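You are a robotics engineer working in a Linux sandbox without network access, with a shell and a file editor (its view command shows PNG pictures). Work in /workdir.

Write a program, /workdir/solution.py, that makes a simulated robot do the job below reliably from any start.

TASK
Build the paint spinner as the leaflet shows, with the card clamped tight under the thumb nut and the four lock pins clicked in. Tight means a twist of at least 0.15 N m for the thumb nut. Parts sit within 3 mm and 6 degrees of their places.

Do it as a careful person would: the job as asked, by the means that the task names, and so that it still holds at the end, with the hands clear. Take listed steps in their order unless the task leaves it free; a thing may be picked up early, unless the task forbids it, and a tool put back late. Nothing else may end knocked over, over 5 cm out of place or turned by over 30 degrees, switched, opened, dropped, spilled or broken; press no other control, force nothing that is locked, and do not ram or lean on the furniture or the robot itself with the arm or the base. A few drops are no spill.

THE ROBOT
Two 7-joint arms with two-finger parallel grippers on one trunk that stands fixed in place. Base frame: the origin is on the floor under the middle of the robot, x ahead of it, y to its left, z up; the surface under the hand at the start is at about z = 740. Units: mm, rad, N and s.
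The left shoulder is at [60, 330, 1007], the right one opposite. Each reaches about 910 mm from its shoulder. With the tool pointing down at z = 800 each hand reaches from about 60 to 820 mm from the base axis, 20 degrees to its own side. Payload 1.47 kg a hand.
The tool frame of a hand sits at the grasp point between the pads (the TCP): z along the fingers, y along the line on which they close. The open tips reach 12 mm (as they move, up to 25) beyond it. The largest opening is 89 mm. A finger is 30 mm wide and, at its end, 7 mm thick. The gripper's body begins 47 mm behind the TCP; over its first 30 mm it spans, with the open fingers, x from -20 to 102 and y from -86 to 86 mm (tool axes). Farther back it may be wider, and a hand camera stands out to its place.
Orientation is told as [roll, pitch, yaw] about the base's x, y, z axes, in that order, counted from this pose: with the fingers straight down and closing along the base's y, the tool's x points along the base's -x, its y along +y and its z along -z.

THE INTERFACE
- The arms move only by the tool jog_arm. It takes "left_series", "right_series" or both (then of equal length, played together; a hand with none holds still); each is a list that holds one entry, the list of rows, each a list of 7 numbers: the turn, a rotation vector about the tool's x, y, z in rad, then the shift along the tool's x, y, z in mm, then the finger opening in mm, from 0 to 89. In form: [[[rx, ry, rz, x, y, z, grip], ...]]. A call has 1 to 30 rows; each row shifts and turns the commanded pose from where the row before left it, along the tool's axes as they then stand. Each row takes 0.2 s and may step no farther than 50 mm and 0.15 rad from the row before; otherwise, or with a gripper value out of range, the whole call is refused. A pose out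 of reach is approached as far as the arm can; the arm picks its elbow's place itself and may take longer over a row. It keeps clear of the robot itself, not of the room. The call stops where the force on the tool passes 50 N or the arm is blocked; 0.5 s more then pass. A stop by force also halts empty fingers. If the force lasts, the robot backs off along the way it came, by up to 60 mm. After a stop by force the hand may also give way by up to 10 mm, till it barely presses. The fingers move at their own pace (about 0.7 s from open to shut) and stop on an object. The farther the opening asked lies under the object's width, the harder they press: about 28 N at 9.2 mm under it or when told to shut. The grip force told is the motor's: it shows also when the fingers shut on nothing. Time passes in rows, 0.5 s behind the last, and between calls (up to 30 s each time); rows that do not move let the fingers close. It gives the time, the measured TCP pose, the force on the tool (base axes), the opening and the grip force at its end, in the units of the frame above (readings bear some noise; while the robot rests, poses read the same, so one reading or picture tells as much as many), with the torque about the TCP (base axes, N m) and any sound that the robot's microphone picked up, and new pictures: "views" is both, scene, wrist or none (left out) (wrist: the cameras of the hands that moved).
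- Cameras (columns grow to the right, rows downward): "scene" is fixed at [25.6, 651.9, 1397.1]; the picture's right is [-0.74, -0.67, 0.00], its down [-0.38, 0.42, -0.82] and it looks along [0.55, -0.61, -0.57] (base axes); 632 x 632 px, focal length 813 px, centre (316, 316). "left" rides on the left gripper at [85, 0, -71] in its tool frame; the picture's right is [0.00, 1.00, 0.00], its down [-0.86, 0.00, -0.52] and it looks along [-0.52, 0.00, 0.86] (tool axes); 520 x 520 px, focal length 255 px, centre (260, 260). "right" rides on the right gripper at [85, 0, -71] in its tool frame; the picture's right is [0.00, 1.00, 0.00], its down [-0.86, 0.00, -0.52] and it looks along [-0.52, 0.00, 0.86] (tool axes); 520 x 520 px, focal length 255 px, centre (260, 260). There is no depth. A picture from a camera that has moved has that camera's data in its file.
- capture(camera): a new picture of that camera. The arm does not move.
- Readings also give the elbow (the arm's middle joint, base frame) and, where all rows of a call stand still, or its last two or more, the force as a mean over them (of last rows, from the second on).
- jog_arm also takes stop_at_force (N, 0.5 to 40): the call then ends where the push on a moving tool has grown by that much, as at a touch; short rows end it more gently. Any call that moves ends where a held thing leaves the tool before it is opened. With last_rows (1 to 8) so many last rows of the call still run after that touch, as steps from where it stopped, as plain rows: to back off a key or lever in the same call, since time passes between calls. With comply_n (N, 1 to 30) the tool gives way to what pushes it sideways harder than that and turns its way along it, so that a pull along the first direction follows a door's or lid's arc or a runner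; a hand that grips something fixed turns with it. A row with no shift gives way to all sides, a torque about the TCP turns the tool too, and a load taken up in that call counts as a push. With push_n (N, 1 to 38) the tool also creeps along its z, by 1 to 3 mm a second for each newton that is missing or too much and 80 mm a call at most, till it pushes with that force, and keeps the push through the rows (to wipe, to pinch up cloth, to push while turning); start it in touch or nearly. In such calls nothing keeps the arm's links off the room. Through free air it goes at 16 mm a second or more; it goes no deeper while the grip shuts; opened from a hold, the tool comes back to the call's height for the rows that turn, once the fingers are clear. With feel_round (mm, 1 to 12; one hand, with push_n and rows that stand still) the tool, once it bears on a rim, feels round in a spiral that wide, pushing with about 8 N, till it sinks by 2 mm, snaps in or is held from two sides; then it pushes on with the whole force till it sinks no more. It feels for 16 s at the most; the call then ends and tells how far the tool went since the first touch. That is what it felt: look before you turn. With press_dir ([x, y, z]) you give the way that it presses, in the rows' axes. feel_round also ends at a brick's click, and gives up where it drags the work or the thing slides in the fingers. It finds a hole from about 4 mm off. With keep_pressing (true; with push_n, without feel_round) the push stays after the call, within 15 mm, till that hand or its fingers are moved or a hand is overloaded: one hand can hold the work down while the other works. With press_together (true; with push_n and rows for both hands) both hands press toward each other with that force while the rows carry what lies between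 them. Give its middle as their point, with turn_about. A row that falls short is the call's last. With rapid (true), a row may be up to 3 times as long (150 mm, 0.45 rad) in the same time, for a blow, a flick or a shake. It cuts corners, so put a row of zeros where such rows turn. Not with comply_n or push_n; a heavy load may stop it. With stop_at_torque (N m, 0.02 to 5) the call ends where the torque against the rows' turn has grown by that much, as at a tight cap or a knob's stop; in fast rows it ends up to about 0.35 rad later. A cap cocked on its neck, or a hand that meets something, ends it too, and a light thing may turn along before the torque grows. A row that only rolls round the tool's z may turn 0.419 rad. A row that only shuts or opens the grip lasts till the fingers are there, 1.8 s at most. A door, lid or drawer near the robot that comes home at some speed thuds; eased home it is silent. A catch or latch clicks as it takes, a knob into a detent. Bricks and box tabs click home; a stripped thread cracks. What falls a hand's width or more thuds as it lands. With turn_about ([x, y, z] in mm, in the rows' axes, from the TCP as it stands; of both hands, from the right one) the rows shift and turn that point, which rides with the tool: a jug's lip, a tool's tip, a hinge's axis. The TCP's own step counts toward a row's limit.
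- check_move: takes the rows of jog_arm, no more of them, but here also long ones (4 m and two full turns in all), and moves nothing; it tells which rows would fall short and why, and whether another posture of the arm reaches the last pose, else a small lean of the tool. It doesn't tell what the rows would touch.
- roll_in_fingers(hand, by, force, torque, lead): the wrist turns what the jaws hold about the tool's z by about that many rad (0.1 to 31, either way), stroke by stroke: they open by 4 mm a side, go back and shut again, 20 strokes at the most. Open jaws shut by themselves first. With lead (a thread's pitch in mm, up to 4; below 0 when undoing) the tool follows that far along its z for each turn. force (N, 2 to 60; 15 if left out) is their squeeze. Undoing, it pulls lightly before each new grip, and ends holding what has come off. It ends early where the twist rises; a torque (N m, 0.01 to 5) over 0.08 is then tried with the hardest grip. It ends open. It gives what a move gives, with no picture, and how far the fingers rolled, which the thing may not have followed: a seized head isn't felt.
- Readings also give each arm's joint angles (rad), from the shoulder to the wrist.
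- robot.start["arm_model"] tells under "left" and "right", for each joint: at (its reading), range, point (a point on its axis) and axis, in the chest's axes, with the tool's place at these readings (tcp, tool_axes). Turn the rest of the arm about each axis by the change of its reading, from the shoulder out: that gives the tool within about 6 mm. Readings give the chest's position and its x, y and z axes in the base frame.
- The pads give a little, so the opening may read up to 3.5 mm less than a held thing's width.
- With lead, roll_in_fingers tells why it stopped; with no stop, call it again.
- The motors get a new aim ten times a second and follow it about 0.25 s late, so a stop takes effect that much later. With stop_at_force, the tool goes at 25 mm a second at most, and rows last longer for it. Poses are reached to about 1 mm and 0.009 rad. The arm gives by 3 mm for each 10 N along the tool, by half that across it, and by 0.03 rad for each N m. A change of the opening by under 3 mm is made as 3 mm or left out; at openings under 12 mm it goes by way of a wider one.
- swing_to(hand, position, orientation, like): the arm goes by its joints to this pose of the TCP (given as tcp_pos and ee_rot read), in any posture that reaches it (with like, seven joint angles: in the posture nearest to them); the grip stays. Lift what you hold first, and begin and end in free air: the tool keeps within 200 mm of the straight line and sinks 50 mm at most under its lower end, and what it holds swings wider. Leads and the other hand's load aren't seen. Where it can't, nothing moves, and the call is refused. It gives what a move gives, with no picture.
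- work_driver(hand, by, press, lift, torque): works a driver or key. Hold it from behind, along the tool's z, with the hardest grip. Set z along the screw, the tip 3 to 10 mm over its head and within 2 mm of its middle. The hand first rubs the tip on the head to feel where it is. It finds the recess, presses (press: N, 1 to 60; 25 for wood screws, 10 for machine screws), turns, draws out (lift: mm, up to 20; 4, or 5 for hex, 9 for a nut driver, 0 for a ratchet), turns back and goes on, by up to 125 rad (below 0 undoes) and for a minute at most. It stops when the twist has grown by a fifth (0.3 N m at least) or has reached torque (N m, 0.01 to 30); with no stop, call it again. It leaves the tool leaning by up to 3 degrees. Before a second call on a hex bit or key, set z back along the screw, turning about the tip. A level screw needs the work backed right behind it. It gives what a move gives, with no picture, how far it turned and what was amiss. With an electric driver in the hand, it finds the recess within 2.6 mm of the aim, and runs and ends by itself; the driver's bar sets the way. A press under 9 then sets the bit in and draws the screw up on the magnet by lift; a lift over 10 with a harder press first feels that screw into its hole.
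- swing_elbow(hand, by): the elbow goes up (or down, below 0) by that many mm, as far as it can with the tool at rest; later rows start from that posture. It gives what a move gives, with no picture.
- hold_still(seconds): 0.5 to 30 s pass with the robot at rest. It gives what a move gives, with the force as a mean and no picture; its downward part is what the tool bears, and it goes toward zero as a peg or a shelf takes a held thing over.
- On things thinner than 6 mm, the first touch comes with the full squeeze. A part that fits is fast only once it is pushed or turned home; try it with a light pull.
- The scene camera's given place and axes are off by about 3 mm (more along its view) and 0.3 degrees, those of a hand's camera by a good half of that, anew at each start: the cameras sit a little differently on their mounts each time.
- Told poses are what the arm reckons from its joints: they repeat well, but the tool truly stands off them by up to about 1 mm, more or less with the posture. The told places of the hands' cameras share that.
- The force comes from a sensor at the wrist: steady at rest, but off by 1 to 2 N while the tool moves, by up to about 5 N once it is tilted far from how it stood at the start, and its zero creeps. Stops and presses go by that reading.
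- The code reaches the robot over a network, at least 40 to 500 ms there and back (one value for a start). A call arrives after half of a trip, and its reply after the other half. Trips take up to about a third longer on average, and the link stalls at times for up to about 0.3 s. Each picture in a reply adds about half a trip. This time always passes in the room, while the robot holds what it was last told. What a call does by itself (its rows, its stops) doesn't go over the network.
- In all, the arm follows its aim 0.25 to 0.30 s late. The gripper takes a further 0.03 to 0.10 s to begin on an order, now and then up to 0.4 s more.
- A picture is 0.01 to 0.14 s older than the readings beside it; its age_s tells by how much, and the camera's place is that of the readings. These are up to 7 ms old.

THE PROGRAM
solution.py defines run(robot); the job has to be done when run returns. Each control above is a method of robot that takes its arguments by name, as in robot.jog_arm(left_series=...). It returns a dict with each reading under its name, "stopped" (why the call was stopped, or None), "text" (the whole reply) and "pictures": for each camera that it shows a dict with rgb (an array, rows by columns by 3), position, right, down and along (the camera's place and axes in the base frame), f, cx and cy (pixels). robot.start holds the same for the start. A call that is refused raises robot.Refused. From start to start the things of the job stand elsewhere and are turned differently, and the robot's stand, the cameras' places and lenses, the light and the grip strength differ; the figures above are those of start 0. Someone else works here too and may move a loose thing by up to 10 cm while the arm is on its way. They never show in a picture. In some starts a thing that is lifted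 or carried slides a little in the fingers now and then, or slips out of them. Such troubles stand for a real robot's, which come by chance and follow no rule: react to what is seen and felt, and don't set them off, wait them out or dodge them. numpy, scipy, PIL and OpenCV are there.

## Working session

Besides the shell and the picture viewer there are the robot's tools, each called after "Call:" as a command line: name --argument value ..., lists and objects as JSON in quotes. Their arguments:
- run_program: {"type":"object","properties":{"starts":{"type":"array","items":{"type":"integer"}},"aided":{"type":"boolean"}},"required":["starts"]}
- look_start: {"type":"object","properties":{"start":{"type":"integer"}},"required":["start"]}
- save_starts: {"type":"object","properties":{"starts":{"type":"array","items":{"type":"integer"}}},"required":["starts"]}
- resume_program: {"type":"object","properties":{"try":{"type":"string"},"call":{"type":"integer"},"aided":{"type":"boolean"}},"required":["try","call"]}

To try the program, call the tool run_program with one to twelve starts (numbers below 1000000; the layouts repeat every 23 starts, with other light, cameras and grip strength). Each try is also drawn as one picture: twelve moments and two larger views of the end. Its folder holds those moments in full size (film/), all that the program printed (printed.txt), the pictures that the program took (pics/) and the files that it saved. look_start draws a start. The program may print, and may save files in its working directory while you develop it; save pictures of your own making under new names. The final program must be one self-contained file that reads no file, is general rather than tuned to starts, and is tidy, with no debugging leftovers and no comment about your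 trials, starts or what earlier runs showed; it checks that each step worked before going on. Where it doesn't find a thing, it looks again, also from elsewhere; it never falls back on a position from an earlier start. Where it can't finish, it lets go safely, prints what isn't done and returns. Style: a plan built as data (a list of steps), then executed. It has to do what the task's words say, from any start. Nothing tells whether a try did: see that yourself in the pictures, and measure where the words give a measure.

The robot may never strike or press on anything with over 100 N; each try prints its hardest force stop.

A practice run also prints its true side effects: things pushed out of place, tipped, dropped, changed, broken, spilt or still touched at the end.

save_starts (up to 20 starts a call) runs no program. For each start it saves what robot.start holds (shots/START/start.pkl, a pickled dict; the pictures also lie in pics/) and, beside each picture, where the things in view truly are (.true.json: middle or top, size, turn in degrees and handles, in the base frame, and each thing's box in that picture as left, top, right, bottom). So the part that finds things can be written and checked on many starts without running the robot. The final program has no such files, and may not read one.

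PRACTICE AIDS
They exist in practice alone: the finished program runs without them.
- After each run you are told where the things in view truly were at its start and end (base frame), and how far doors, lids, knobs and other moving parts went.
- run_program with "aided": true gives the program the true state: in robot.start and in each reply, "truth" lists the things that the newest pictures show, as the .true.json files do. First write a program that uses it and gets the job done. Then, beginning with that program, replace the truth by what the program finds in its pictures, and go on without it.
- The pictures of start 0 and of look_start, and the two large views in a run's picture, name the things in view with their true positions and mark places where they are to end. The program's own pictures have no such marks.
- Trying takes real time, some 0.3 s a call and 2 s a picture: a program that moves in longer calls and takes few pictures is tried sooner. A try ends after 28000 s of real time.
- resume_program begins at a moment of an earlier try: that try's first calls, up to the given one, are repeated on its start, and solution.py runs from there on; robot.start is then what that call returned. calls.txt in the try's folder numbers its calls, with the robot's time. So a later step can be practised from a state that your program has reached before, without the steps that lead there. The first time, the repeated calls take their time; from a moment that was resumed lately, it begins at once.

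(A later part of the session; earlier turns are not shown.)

Call:
run_program --starts '[120,121,122,123,124,125,126,127,128,129,130,131]'

```text
start 120: the program ran to its end; ended at 1743 s after 1124 calls; force stops 0; side effects: none; picture: runs/062_start120/film.png
truly, at the start (base frame, mm): spinner base middle [596.0, -44.0, 768.0], turned 3.0 degrees; drip tub middle [621.0, 243.0, 755.0], turned 11.0 degrees; thrust bearing middle [383.0, 8.0, 745.0], turned -171.0 degrees; spinner platter middle [443.0, 322.0, 757.0], turned -15.0 degrees; spin card middle [421.0, -260.0, 759.0], turned -79.0 degrees; splash collar middle [624.0, -287.0, 759.0], turned 127.0 degrees; thumb nut middle [393.0, -119.0, 747.0], turned -172.0 degrees; lock pin middle [653.0, 135.0, 747.0], turned 107.0 degrees; lock pin middle [611.0, 138.0, 747.0], turned -177.0 degrees; lock pin middle [379.0, -45.0, 747.0], turned 62.0 degrees; lock pin middle [515.0, -415.0, 747.0], turned -65.0 degrees; platter rest middle [455.0, 125.0, 749.0], turned -90.0 degrees; pin holder middle [455.0, -50.0, 748.0], turned -90.0 degrees; card rest middle [421.0, -260.0, 749.0], turned -79.0 degrees; spinner leaflet middle [867.0, 57.0, 873.0], turned -92.0 degrees
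truly, at the end (base frame, mm): spinner base middle [549.0, 20.0, 768.0], turned 5.0 degrees; drip tub middle [548.0, 20.0, 777.0], turned 5.0 degrees; spinner platter middle [549.0, 19.0, 801.0], turned -39.0 degrees; spin card middle [550.0, 20.0, 802.0], turned -45.0 degrees; splash collar middle [548.0, 20.0, 806.0], turned 95.0 degrees; thumb nut middle [549.0, 19.0, 810.0], turned -168.0 degrees; lock pin middle [496.0, -42.0, 797.0], turned -72.0 degrees; lock pin middle [610.0, -32.0, 797.0], turned 49.0 degrees; lock pin middle [486.0, 72.0, 797.0], turned 51.0 degrees; lock pin middle [600.0, 82.0, 797.0], turned -40.0 degrees; platter rest middle [455.0, 125.0, 749.0], turned -90.0 degrees; card rest middle [421.0, -261.0, 749.0], turned -81.0 degrees; pin holder middle [455.0, -50.0, 748.0], turned -90.0 degrees
put the drip tub on the boss: the left hand was stopped: stopped in row 5 (left hand): the held thing left the tool; the commanded pose is now the measured one
put the splash collar on the tub: the collar is not where it was
click a pin into the far right lug: the pin does not go in
click a pin into the far right lug: the pin has not clicked in
click a pin into the far right lug: the pin has not clicked in
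click a pin into the far right lug: the far right pin is not in its hole
click a pin into the near left lug: the pin slipped out of the fingers
click a pin into the near left lug: the pin does not lie as it seemed
The paint spinner is built.

start 121: the program ran to its end; ended at 1061 s after 722 calls; force stops 0; side effects: none; picture: runs/062_start121/film.png
truly, at the start (base frame, mm): spinner base middle [657.0, -23.0, 768.0], turned -92.0 degrees; drip tub middle [743.0, 274.0, 755.0], turned 164.0 degrees; thrust bearing middle [506.0, 347.0, 745.0], turned -148.0 degrees; spinner platter middle [542.0, 221.0, 757.0], turned 22.0 degrees; spin card middle [509.0, -241.0, 759.0], turned -78.0 degrees; splash collar middle [681.0, -304.0, 759.0], turned -61.0 degrees; thumb nut middle [462.0, -353.0, 747.0], turned -145.0 degrees; lock pin middle [548.0, -25.0, 747.0], turned 16.0 degrees; lock pin middle [610.0, 87.0, 747.0], turned 17.0 degrees; lock pin middle [439.0, -54.0, 747.0], turned 138.0 degrees; lock pin middle [414.0, -267.0, 747.0], turned 103.0 degrees; card rest middle [509.0, -241.0, 749.0], turned -78.0 degrees; platter rest middle [505.0, 125.0, 749.0], turned -90.0 degrees; pin holder middle [505.0, -50.0, 748.0], turned -90.0 degrees
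truly, at the end (base frame, mm): spinner base middle [596.0, -29.0, 768.0], turned -90.0 degrees; drip tub middle [596.0, -29.0, 777.0], turned 91.0 degrees; spinner platter middle [596.0, -29.0, 801.0], turned -1.0 degrees; spin card middle [597.0, -29.0, 802.0], turned -132.0 degrees; splash collar middle [596.0, -29.0, 806.0], turned 0.0 degrees; thumb nut middle [596.0, -29.0, 810.0], turned -144.0 degrees; lock pin middle [538.0, 28.0, 797.0], turned 43.0 degrees; lock pin middle [539.0, -87.0, 797.0], turned -11.0 degrees; lock pin middle [654.0, -86.0, 797.0], turned 44.0 degrees; lock pin middle [653.0, 29.0, 797.0], turned -45.0 degrees; platter rest middle [505.0, 125.0, 749.0], turned -90.0 degrees; card rest middle [508.0, -241.0, 749.0], turned -77.0 degrees; pin holder middle [505.0, -50.0, 748.0], turned -90.0 degrees
put the splash collar on the tub: the collar is not where it was
The paint spinner is built.

start 122: the program ran to its end; ended at 1692 s after 1171 calls; force stops 0; side effects: none; picture: runs/062_start122/film.png
truly, at the start (base frame, mm): spinner base middle [602.0, 65.0, 768.0], turned -91.0 degrees; drip tub middle [653.0, 231.0, 755.0], turned -14.0 degrees; thrust bearing middle [705.0, 466.0, 745.0], turned -11.0 degrees; spinner platter middle [487.0, 481.0, 757.0], turned -53.0 degrees; spin card middle [457.0, -68.0, 759.0], turned -88.0 degrees; splash collar middle [612.0, -118.0, 759.0], turned -84.0 degrees; thumb nut middle [376.0, -63.0, 747.0], turned 11.0 degrees; lock pin middle [520.0, 173.0, 747.0], turned 25.0 degrees; lock pin middle [425.0, -268.0, 747.0], turned -21.0 degrees; lock pin middle [484.0, -220.0, 747.0], turned -46.0 degrees; lock pin middle [720.0, -18.0, 747.0], turned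 -54.0 degrees; pin holder middle [455.0, 100.0, 748.0], turned -90.0 degrees; platter rest middle [455.0, 275.0, 749.0], turned -90.0 degrees; card rest middle [457.0, -68.0, 749.0], turned -88.0 degrees
truly, at the end (base frame, mm): spinner base middle [551.0, 60.0, 768.0], turned -90.0 degrees; drip tub middle [551.0, 60.0, 777.0], turned -1.0 degrees; spinner platter middle [551.0, 60.0, 801.0], turned -114.0 degrees; spin card middle [551.0, 59.0, 802.0], turned -115.0 degrees; splash collar middle [551.0, 60.0, 806.0], turned -91.0 degrees; thumb nut middle [551.0, 60.0, 810.0], turned 9.0 degrees; lock pin middle [452.0, -67.0, 752.0], turned -168.0 degrees; lock pin middle [609.0, 116.0, 797.0], turned -44.0 degrees; lock pin middle [494.0, 118.0, 797.0], turned 42.0 degrees; pin holder middle [455.0, 100.0, 748.0], turned -90.0 degrees; card rest middle [456.0, -70.0, 749.0], turned -90.0 degrees; platter rest middle [455.0, 275.0, 749.0], turned -90.0 degrees
put the drip tub on the boss: the tub is not where it was
click a pin into the near left lug: the left hand was stopped: stopped in row 16 (left hand): the held thing left the tool; the commanded pose is now the measured one
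click a pin into the near right lug: the pin is not to be seen
click a pin into the near right lug: the pin is not to be seen
click a pin into the near right lug: the pin is not to be seen
click a pin into the near right lug: the pin is not to be seen
click a pin into the near right lug: the pin is not to be seen
click a pin into the near right lug: the pin is not to be seen
click a pin into the near right lug: the pin is not to be seen
click a pin into the near right lug: the pin is not to be seen
click a pin into the near right lug: the pin is not to be seen
click a pin into the near right lug: the pin is not to be seen
Not done: click a pin into the near right lug; take the hands away

start 123: the program ran to its end; ended at 1395 s after 694 calls; force stops 0; side effects: none; picture: runs/062_start123/film.png
truly, at the start (base frame, mm): spinner base middle [660.0, 29.0, 768.0], turned -91.0 degrees; drip tub middle [704.0, 231.0, 755.0], turned 51.0 degrees; thrust bearing middle [628.0, 385.0, 745.0], turned 92.0 degrees; spinner platter middle [516.0, 354.0, 757.0], turned -172.0 degrees; spin card middle [523.0, -137.0, 759.0], turned -101.0 degrees; splash collar middle [793.0, -130.0, 759.0], turned -102.0 degrees; thumb nut middle [586.0, -309.0, 747.0], turned 122.0 degrees; lock pin middle [515.0, 163.0, 747.0], turned -26.0 degrees; lock pin middle [517.0, 28.0, 747.0], turned 88.0 degrees; lock pin middle [459.0, 45.0, 747.0], turned 78.0 degrees; lock pin middle [784.0, 69.0, 747.0], turned -32.0 degrees; platter rest middle [555.0, 225.0, 749.0], turned -90.0 degrees; pin holder middle [555.0, 50.0, 748.0], turned -90.0 degrees; card rest middle [523.0, -137.0, 749.0], turned -101.0 degrees
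truly, at the end (base frame, mm): spinner base middle [645.0, 0.0, 768.0], turned -90.0 degrees; drip tub middle [645.0, 0.0, 777.0], turned -1.0 degrees; spinner platter middle [645.0, 0.0, 801.0], turned 154.0 degrees; spin card middle [646.0, 0.0, 802.0], turned -105.0 degrees; splash collar middle [645.0, 0.0, 806.0], turned -92.0 degrees; thumb nut middle [645.0, 0.0, 810.0], turned 109.0 degrees; lock pin middle [589.0, 59.0, 797.0], turned 16.0 degrees; lock pin middle [704.0, 56.0, 797.0], turned 140.0 degrees; lock pin middle [701.0, -59.0, 797.0], turned 43.0 degrees; lock pin middle [586.0, -56.0, 797.0], turned -75.0 degrees; card rest middle [523.0, -140.0, 749.0], turned -98.0 degrees; platter rest middle [555.0, 225.0, 749.0], turned -90.0 degrees; pin holder middle [555.0, 50.0, 748.0], turned -90.0 degrees
put the splash collar on the tub: the collar does not sit right
The paint spinner is built.

start 124: the program ran to its end; ended at 1259 s after 702 calls; force stops 0; side effects: none; picture: runs/062_start124/film.png
truly, at the start (base frame, mm): spinner base middle [630.0, -44.0, 768.0], turned -174.0 degrees; drip tub middle [657.0, 193.0, 755.0], turned -103.0 degrees; thrust bearing middle [492.0, 289.0, 745.0], turned -75.0 degrees; spinner platter middle [446.0, 102.0, 765.0], turned -90.0 degrees; spin card middle [438.0, -212.0, 759.0], turned -92.0 degrees; splash collar middle [548.0, -497.0, 759.0], turned -140.0 degrees; thumb nut middle [435.0, -327.0, 747.0], turned 133.0 degrees; lock pin middle [749.0, 31.0, 747.0], turned -62.0 degrees; lock pin middle [364.0, 207.0, 747.0], turned -67.0 degrees; lock pin middle [500.0, 177.0, 747.0], turned -171.0 degrees; lock pin middle [649.0, 74.0, 747.0], turned 63.0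 degrees; card rest middle [438.0, -212.0, 749.0], turned -92.0 degrees; pin holder middle [455.0, -50.0, 748.0], turned -90.0 degrees
truly, at the end (base frame, mm): spinner base middle [556.0, -9.0, 768.0], turned 180.0 degrees; drip tub middle [556.0, -8.0, 777.0], turned -90.0 degrees; spinner platter middle [556.0, -8.0, 801.0], turned -95.0 degrees; spin card middle [556.0, -8.0, 802.0], turned -123.0 degrees; splash collar middle [556.0, -8.0, 806.0], turned -180.0 degrees; thumb nut middle [556.0, -8.0, 810.0], turned 142.0 degrees; lock pin middle [499.0, -66.0, 797.0], turned -12.0 degrees; lock pin middle [613.0, -65.0, 797.0], turned 61.0 degrees; lock pin middle [613.0, 49.0, 797.0], turned -46.0 degrees; lock pin middle [498.0, 49.0, 797.0], turned -2.0 degrees; card rest middle [439.0, -213.0, 749.0], turned -90.0 degrees; platter rest middle [446.0, 102.0, 749.0], turned -90.0 degrees; pin holder middle [455.0, -50.0, 748.0], turned -90.0 degrees
click a pin into the near right lug: the pin slipped out of the fingers
click a pin into the near right lug: the left hand was stopped: stopped in row 1 (left hand): the held thing left the tool; the commanded pose is now the measured one
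The paint spinner is built.

start 125: the program ran to its end; ended at 1226 s after 629 calls; force stops 0; side effects: none; picture: runs/062_start125/film.png
truly, at the start (base frame, mm): spinner base middle [610.0, -17.0, 768.0], turned -100.0 degrees; drip tub middle [656.0, 330.0, 755.0], turned -30.0 degrees; thrust bearing middle [603.0, 127.0, 745.0], turned 86.0 degrees; spinner platter middle [481.0, 371.0, 757.0], turned -114.0 degrees; spin card middle [574.0, -212.0, 759.0], turned -97.0 degrees; splash collar middle [751.0, -235.0, 759.0], turned -136.0 degrees; thumb nut middle [430.0, -66.0, 747.0], turned -47.0 degrees; lock pin middle [674.0, 108.0, 747.0], turned 7.0 degrees; lock pin middle [710.0, 72.0, 747.0], turned 26.0 degrees; lock pin middle [719.0, -95.0, 747.0], turned -141.0 degrees; lock pin middle [448.0, 26.0, 747.0], turned 124.0 degrees; card rest middle [574.0, -212.0, 749.0], turned -97.0 degrees; platter rest middle [505.0, 175.0, 749.0], turned -90.0 degrees; pin holder middle [505.0, 0.0, 748.0], turned -90.0 degrees
truly, at the end (base frame, mm): spinner base middle [596.0, 1.0, 768.0], turned -90.0 degrees; drip tub middle [596.0, 1.0, 777.0], turned 1.0 degrees; spinner platter middle [596.0, 2.0, 801.0], turned -158.0 degrees; spin card middle [596.0, 1.0, 802.0], turned -106.0 degrees; splash collar middle [596.0, 1.0, 806.0], turned -89.0 degrees; thumb nut middle [596.0, 2.0, 810.0], turned -76.0 degrees; lock pin middle [655.0, -55.0, 797.0], turned 48.0 degrees; lock pin middle [540.0, -58.0, 797.0], turned -28.0 degrees; lock pin middle [537.0, 57.0, 797.0], turned 30.0 degrees; lock pin middle [652.0, 60.0, 797.0], turned -44.0 degrees; platter rest middle [505.0, 175.0, 749.0], turned -90.0 degrees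; card rest middle [574.0, -215.0, 749.0], turned -94.0 degrees; pin holder middle [505.0, 0.0, 748.0], turned -90.0 degrees
The paint spinner is built.

start 126: the program ran to its end; ended at 1014 s after 655 calls; force stops 0; side effects: none; picture: runs/062_start126/film.png
truly, at the start (base frame, mm): spinner base middle [638.0, 26.0, 768.0], turned -25.0 degrees; drip tub middle [668.0, 390.0, 755.0], turned -141.0 degrees; thrust bearing middle [532.0, 354.0, 745.0], turned 59.0 degrees; spinner platter middle [448.0, 204.0, 757.0], turned 3.0 degrees; spin card middle [564.0, -192.0, 759.0], turned -99.0 degrees; splash collar middle [742.0, -267.0, 759.0], turned 155.0 degrees; thumb nut middle [447.0, -175.0, 747.0], turned -104.0 degrees; lock pin middle [725.0, 149.0, 747.0], turned -102.0 degrees; lock pin middle [694.0, -137.0, 747.0], turned -44.0 degrees; lock pin middle [569.0, 153.0, 747.0], turned 8.0 degrees; lock pin middle [433.0, 5.0, 747.0], turned -82.0 degrees; card rest middle [564.0, -192.0, 749.0], turned -99.0 degrees; pin holder middle [505.0, 50.0, 748.0], turned -90.0 degrees; platter rest middle [505.0, 225.0, 749.0], turned -90.0 degrees
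truly, at the end (base frame, mm): spinner base middle [596.0, 0.0, 768.0], turned -1.0 degrees; drip tub middle [596.0, 0.0, 777.0], turned 178.0 degrees; spinner platter middle [595.0, 0.0, 801.0], turned -28.0 degrees; spin card middle [595.0, -1.0, 802.0], turned -110.0 degrees; splash collar middle [596.0, 0.0, 806.0], turned 178.0 degrees; thumb nut middle [595.0, 0.0, 810.0], turned -127.0 degrees; lock pin middle [537.0, -56.0, 797.0], turned -30.0 degrees; lock pin middle [540.0, 59.0, 798.0], turned 42.0 degrees; lock pin middle [651.0, -60.0, 797.0], turned 43.0 degrees; lock pin middle [655.0, 55.0, 797.0], turned -48.0 degrees; platter rest middle [505.0, 225.0, 749.0], turned -90.0 degrees; pin holder middle [505.0, 50.0, 748.0], turned -90.0 degrees; card rest middle [564.0, -194.0, 749.0], turned -98.0 degrees
The paint spinner is built.

start 127: the program ran to its end; ended at 1265 s after 791 calls; force stops 0; side effects: none; picture: runs/062_start127/film.png
truly, at the start (base frame, mm): spinner base middle [559.0, -119.0, 768.0], turned 175.0 degrees; drip tub middle [663.0, 151.0, 755.0], turned -19.0 degrees; thrust bearing middle [544.0, 123.0, 745.0], turned 160.0 degrees; spinner platter middle [395.0, 229.0, 757.0], turned 42.0 degrees; spin card middle [401.0, -283.0, 759.0], turned -79.0 degrees; splash collar middle [617.0, -288.0, 759.0], turned -94.0 degrees; thumb nut middle [509.0, -391.0, 747.0], turned -72.0 degrees; lock pin middle [399.0, -113.0, 747.0], turned -33.0 degrees; lock pin middle [513.0, 214.0, 747.0], turned 170.0 degrees; lock pin middle [518.0, 77.0, 747.0], turned 74.0 degrees; lock pin middle [690.0, -85.0, 747.0], turned -131.0 degrees; platter rest middle [455.0, 75.0, 749.0], turned -90.0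 degrees; card rest middle [401.0, -283.0, 749.0], turned -79.0 degrees; pin holder middle [455.0, -100.0, 748.0], turned -90.0 degrees
truly, at the end (base frame, mm): spinner base middle [587.0, -19.0, 768.0], turned -180.0 degrees; drip tub middle [586.0, -19.0, 777.0], turned 1.0 degrees; spinner platter middle [586.0, -20.0, 801.0], turned 19.0 degrees; spin card middle [587.0, -19.0, 802.0], turned -117.0 degrees; splash collar middle [586.0, -19.0, 806.0], turned -89.0 degrees; thumb nut middle [586.0, -20.0, 810.0], turned -57.0 degrees; lock pin middle [528.0, 37.0, 797.0], turned 12.0 degrees; lock pin middle [645.0, -75.0, 797.0], turned 48.0 degrees; lock pin middle [642.0, 39.0, 797.0], turned -43.0 degrees; lock pin middle [530.0, -78.0, 797.0], turned -12.0 degrees; pin holder middle [455.0, -100.0, 748.0], turned -90.0 degrees; platter rest middle [455.0, 75.0, 749.0], turned -90.0 degrees; card rest middle [400.0, -281.0, 749.0], turned -77.0 degrees
click a pin into the far right lug: the right hand was stopped: stopped in row 1 (right hand): the held thing left the tool; the commanded pose is now the measured one
click a pin into the near right lug: the right hand was stopped: stopped in row 26 (right hand): the held thing left the tool; the commanded pose is now the measured one
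click a pin into the near right lug: the pin does not lie as it seemed
The paint spinner is built.

start 128: the program ran to its end; ended at 1022 s after 655 calls; force stops 0; side effects: none; picture: runs/062_start128/film.png
truly, at the start (base frame, mm): spinner base middle [682.0, 9.0, 768.0], turned -127.0 degrees; drip tub middle [735.0, 220.0, 755.0], turned 108.0 degrees; thrust bearing middle [475.0, 144.0, 745.0], turned -3.0 degrees; spinner platter middle [561.0, 380.0, 757.0], turned 61.0 degrees; spin card middle [555.0, -175.0, 759.0], turned -90.0 degrees; splash collar middle [717.0, -211.0, 759.0], turned 159.0 degrees; thumb nut middle [494.0, -310.0, 747.0], turned 110.0 degrees; lock pin middle [465.0, -137.0, 747.0], turned -52.0 degrees; lock pin middle [468.0, -11.0, 747.0], turned -41.0 degrees; lock pin middle [563.0, -303.0, 747.0], turned -158.0 degrees; lock pin middle [489.0, 32.0, 747.0], turned -42.0 degrees; platter rest middle [555.0, 175.0, 749.0], turned -90.0 degrees; card rest middle [555.0, -175.0, 749.0], turned -90.0 degrees; pin holder middle [555.0, 0.0, 748.0], turned -90.0 degrees
truly, at the end (base frame, mm): spinner base middle [640.0, 1.0, 768.0], turned -90.0 degrees; drip tub middle [640.0, 1.0, 777.0], turned 90.0 degrees; spinner platter middle [640.0, 1.0, 801.0], turned 35.0 degrees; spin card middle [640.0, 1.0, 802.0], turned -135.0 degrees; splash collar middle [640.0, 1.0, 806.0], turned 180.0 degrees; thumb nut middle [640.0, 1.0, 810.0], turned 119.0 degrees; lock pin middle [583.0, 58.0, 797.0], turned 28.0 degrees; lock pin middle [697.0, -56.0, 797.0], turned 43.0 degrees; lock pin middle [697.0, 58.0, 797.0], turned -44.0 degrees; lock pin middle [582.0, -56.0, 797.0], turned 135.0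 degrees; card rest middle [555.0, -176.0, 749.0], turned -87.0 degrees; platter rest middle [555.0, 175.0, 749.0], turned -90.0 degrees; pin holder middle [555.0, 0.0, 748.0], turned -90.0 degrees
click a pin into the near right lug: the left hand was stopped: stopped in row 8 (left hand): the held thing left the tool; the commanded pose is now the measured one
The paint spinner is built.

start 129: the program ran to its end; ended at 1190 s after 721 calls; force stops 0; side effects: none; picture: runs/062_start129/film.png
truly, at the start (base frame, mm): spinner base middle [710.0, 106.0, 768.0], turned -177.0 degrees; drip tub middle [837.0, 282.0, 755.0], turned 116.0 degrees; thrust bearing middle [497.0, 260.0, 745.0], turned 105.0 degrees; spinner platter middle [512.0, 195.0, 758.0], turned -37.0 degrees; spin card middle [514.0, -203.0, 759.0], turned -80.0 degrees; splash collar middle [737.0, -74.0, 759.0], turned -40.0 degrees; thumb nut middle [701.0, -299.0, 747.0], turned -68.0 degrees; lock pin middle [546.0, -110.0, 747.0], turned 157.0 degrees; lock pin middle [469.0, -90.0, 747.0], turned -110.0 degrees; lock pin middle [484.0, 22.0, 747.0], turned 101.0 degrees; lock pin middle [617.0, -254.0, 747.0], turned -155.0 degrees; platter rest middle [555.0, 175.0, 749.0], turned -90.0 degrees; pin holder middle [555.0, 0.0, 748.0], turned -90.0 degrees; card rest middle [514.0, -203.0, 749.0], turned -80.0 degrees
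truly, at the end (base frame, mm): spinner base middle [645.0, -1.0, 768.0], turned 180.0 degrees; drip tub middle [646.0, -2.0, 777.0], turned 0.0 degrees; spinner platter middle [646.0, -1.0, 801.0], turned -75.0 degrees; spin card middle [646.0, -2.0, 802.0], turned -85.0 degrees; splash collar middle [646.0, -2.0, 806.0], turned 0.0 degrees; thumb nut middle [646.0, -1.0, 810.0], turned -80.0 degrees; lock pin middle [588.0, -59.0, 797.0], turned -27.0 degrees; lock pin middle [588.0, 55.0, 797.0], turned 27.0 degrees; lock pin middle [703.0, -59.0, 797.0], turned -25.0 degrees; lock pin middle [703.0, 56.0, 797.0], turned -32.0 degrees; card rest middle [513.0, -205.0, 749.0], turned -81.0 degrees; platter rest middle [555.0, 175.0, 749.0], turned -90.0 degrees; pin holder middle [555.0, 0.0, 748.0], turned -90.0 degrees
click a pin into the far right lug: the pin is not where it was
The paint spinner is built.

start 130: the program ran to its end; ended at 1166 s after 653 calls; force stops 0; side effects: none; picture: runs/062_start130/film.png
truly, at the start (base frame, mm): spinner base middle [717.0, 76.0, 768.0], turned -14.0 degrees; drip tub middle [721.0, 262.0, 755.0], turned 81.0 degrees; thrust bearing middle [525.0, 304.0, 745.0], turned 142.0 degrees; spinner platter middle [490.0, 220.0, 758.0], turned 96.0 degrees; spin card middle [516.0, -112.0, 759.0], turned -93.0 degrees; splash collar middle [669.0, -108.0, 759.0], turned 83.0 degrees; thumb nut middle [728.0, -307.0, 747.0], turned -109.0 degrees; lock pin middle [475.0, 344.0, 747.0], turned -142.0 degrees; lock pin middle [614.0, -251.0, 747.0], turned 72.0 degrees; lock pin middle [680.0, -222.0, 747.0], turned 40.0 degrees; lock pin middle [455.0, 47.0, 747.0], turned -28.0 degrees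; pin holder middle [505.0, 50.0, 748.0], turned -90.0 degrees; platter rest middle [531.0, 196.0, 749.0], turned -80.0 degrees; card rest middle [516.0, -112.0, 749.0], turned -93.0 degrees
truly, at the end (base frame, mm): spinner base middle [595.0, 69.0, 768.0], turned 0.0 degrees; drip tub middle [594.0, 69.0, 777.0], turned 90.0 degrees; spinner platter middle [595.0, 69.0, 801.0], turned 64.0 degrees; spin card middle [595.0, 68.0, 802.0], turned -134.0 degrees; splash collar middle [595.0, 69.0, 806.0], turned 89.0 degrees; thumb nut middle [595.0, 69.0, 810.0], turned -96.0 degrees; lock pin middle [651.0, 11.0, 797.0], turned 47.0 degrees; lock pin middle [652.0, 126.0, 797.0], turned -44.0 degrees; lock pin middle [538.0, 127.0, 797.0], turned 23.0 degrees; lock pin middle [537.0, 12.0, 797.0], turned -166.0 degrees; card rest middle [516.0, -114.0, 749.0], turned -92.0 degrees; platter rest middle [531.0, 195.0, 749.0], turned -80.0 degrees; pin holder middle [505.0, 50.0, 748.0], turned -90.0 degrees
click a pin into the near right lug: the pin is not where it was
The paint spinner is built.

start 131: the program ran to its end; ended at 1186 s after 767 calls; force stops 0; side effects: none; picture: runs/062_start131/film.png
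truly, at the start (base frame, mm): spinner base middle [691.0, 154.0, 768.0], turned -97.0 degrees; drip tub middle [771.0, 402.0, 755.0], turned -68.0 degrees; thrust bearing middle [601.0, 512.0, 745.0], turned 148.0 degrees; spinner platter middle [510.0, 282.0, 765.0], turned -96.0 degrees; spin card middle [490.0, -67.0, 759.0], turned -79.0 degrees; splash collar middle [686.0, -32.0, 759.0], turned 125.0 degrees; thumb nut middle [517.0, -217.0, 747.0], turned 60.0 degrees; lock pin middle [576.0, 173.0, 747.0], turned -84.0 degrees; lock pin middle [436.0, 119.0, 747.0], turned 45.0 degrees; lock pin middle [515.0, 446.0, 747.0], turned 131.0 degrees; lock pin middle [604.0, -247.0, 747.0], turned -57.0 degrees; card rest middle [490.0, -67.0, 749.0], turned -79.0 degrees; platter rest middle [508.0, 256.0, 749.0], turned -126.0 degrees; pin holder middle [505.0, 100.0, 748.0], turned -90.0 degrees
truly, at the end (base frame, mm): spinner base middle [596.0, 46.0, 768.0], turned -92.0 degrees; drip tub middle [596.0, 46.0, 777.0], turned -93.0 degrees; spinner platter middle [597.0, 45.0, 801.0], turned -166.0 degrees; spin card middle [596.0, 45.0, 802.0], turned -98.0 degrees; splash collar middle [596.0, 46.0, 806.0], turned 177.0 degrees; thumb nut middle [597.0, 45.0, 810.0], turned 15.0 degrees; lock pin middle [536.0, -9.0, 797.0], turned -47.0 degrees; lock pin middle [541.0, 106.0, 797.0], turned 27.0 degrees; lock pin middle [650.0, -14.0, 797.0], turned 43.0 degrees; lock pin middle [656.0, 100.0, 797.0], turned -37.0 degrees; pin holder middle [505.0, 100.0, 748.0], turned -90.0 degrees; card rest middle [489.0, -70.0, 749.0], turned -79.0 degrees; platter rest middle [508.0, 256.0, 749.0], turned -126.0 degrees
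put the splash collar on the tub: the collar does not sit right
click a pin into the far left lug: the left hand was stopped: stopped in row 8 (left hand): the held thing left the tool; the commanded pose is now the measured one
The paint spinner is built.
```

```bash
cd /workdir && cmp solution.py runs/062_start131/solution.py && cmp solution.py final_v3.py && echo "same as validated"
```

```text
same as validated
```

View /workdir/runs/062_start122/film.png

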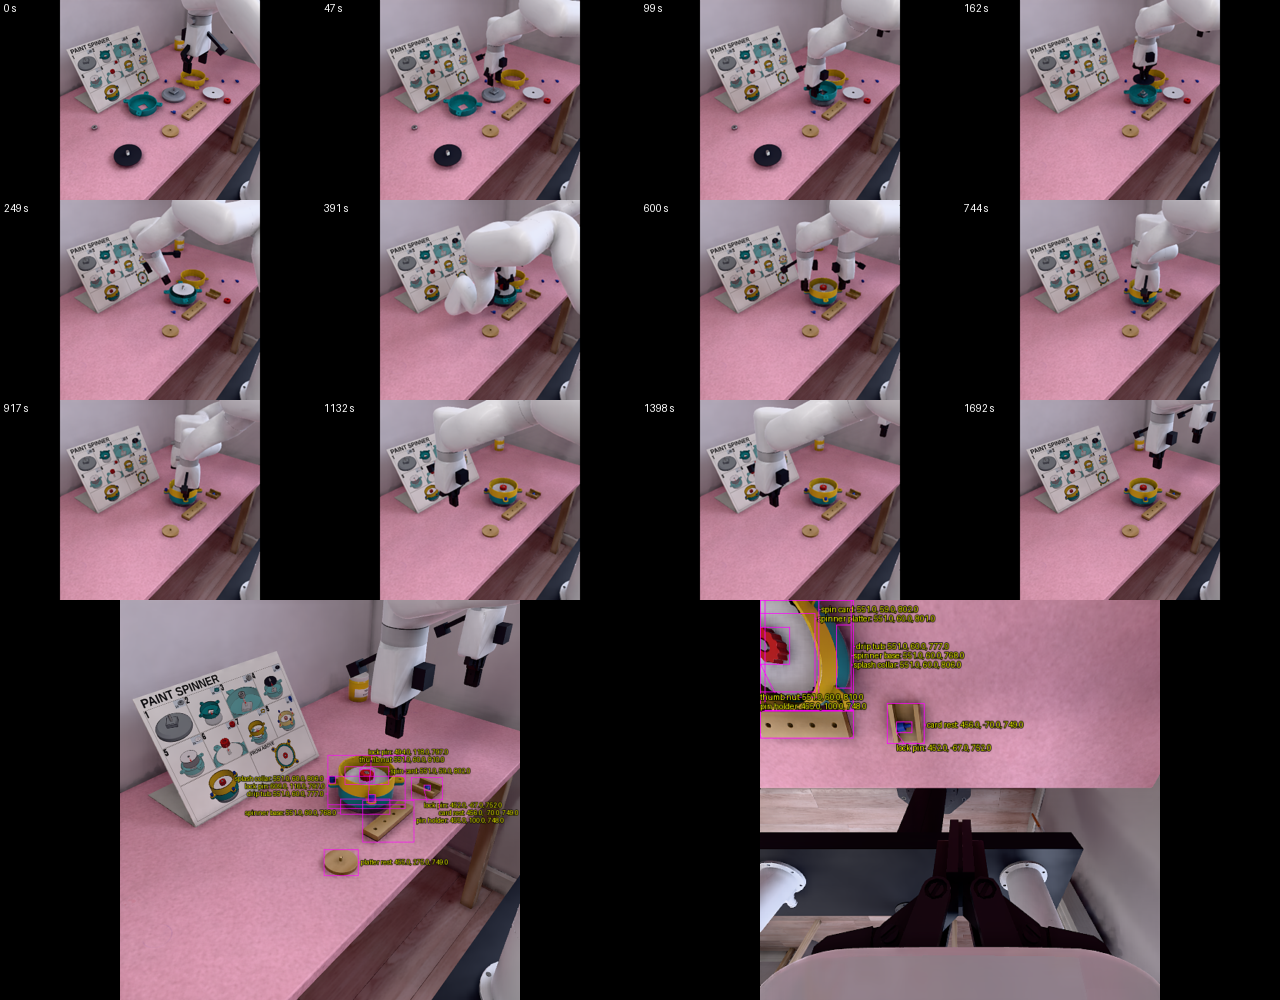

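View /workdir/runs/062_start126/film.png

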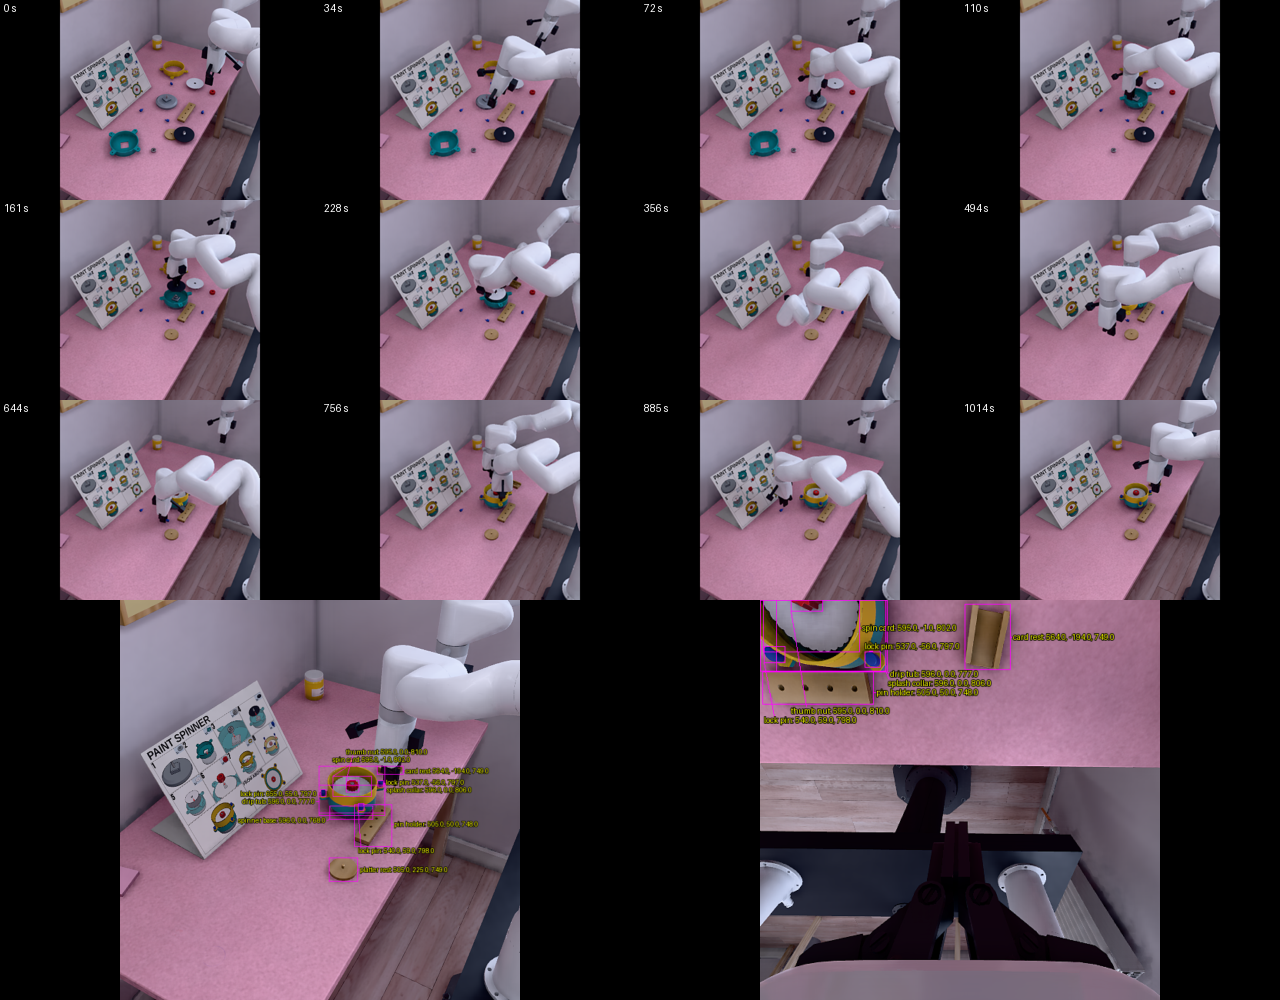

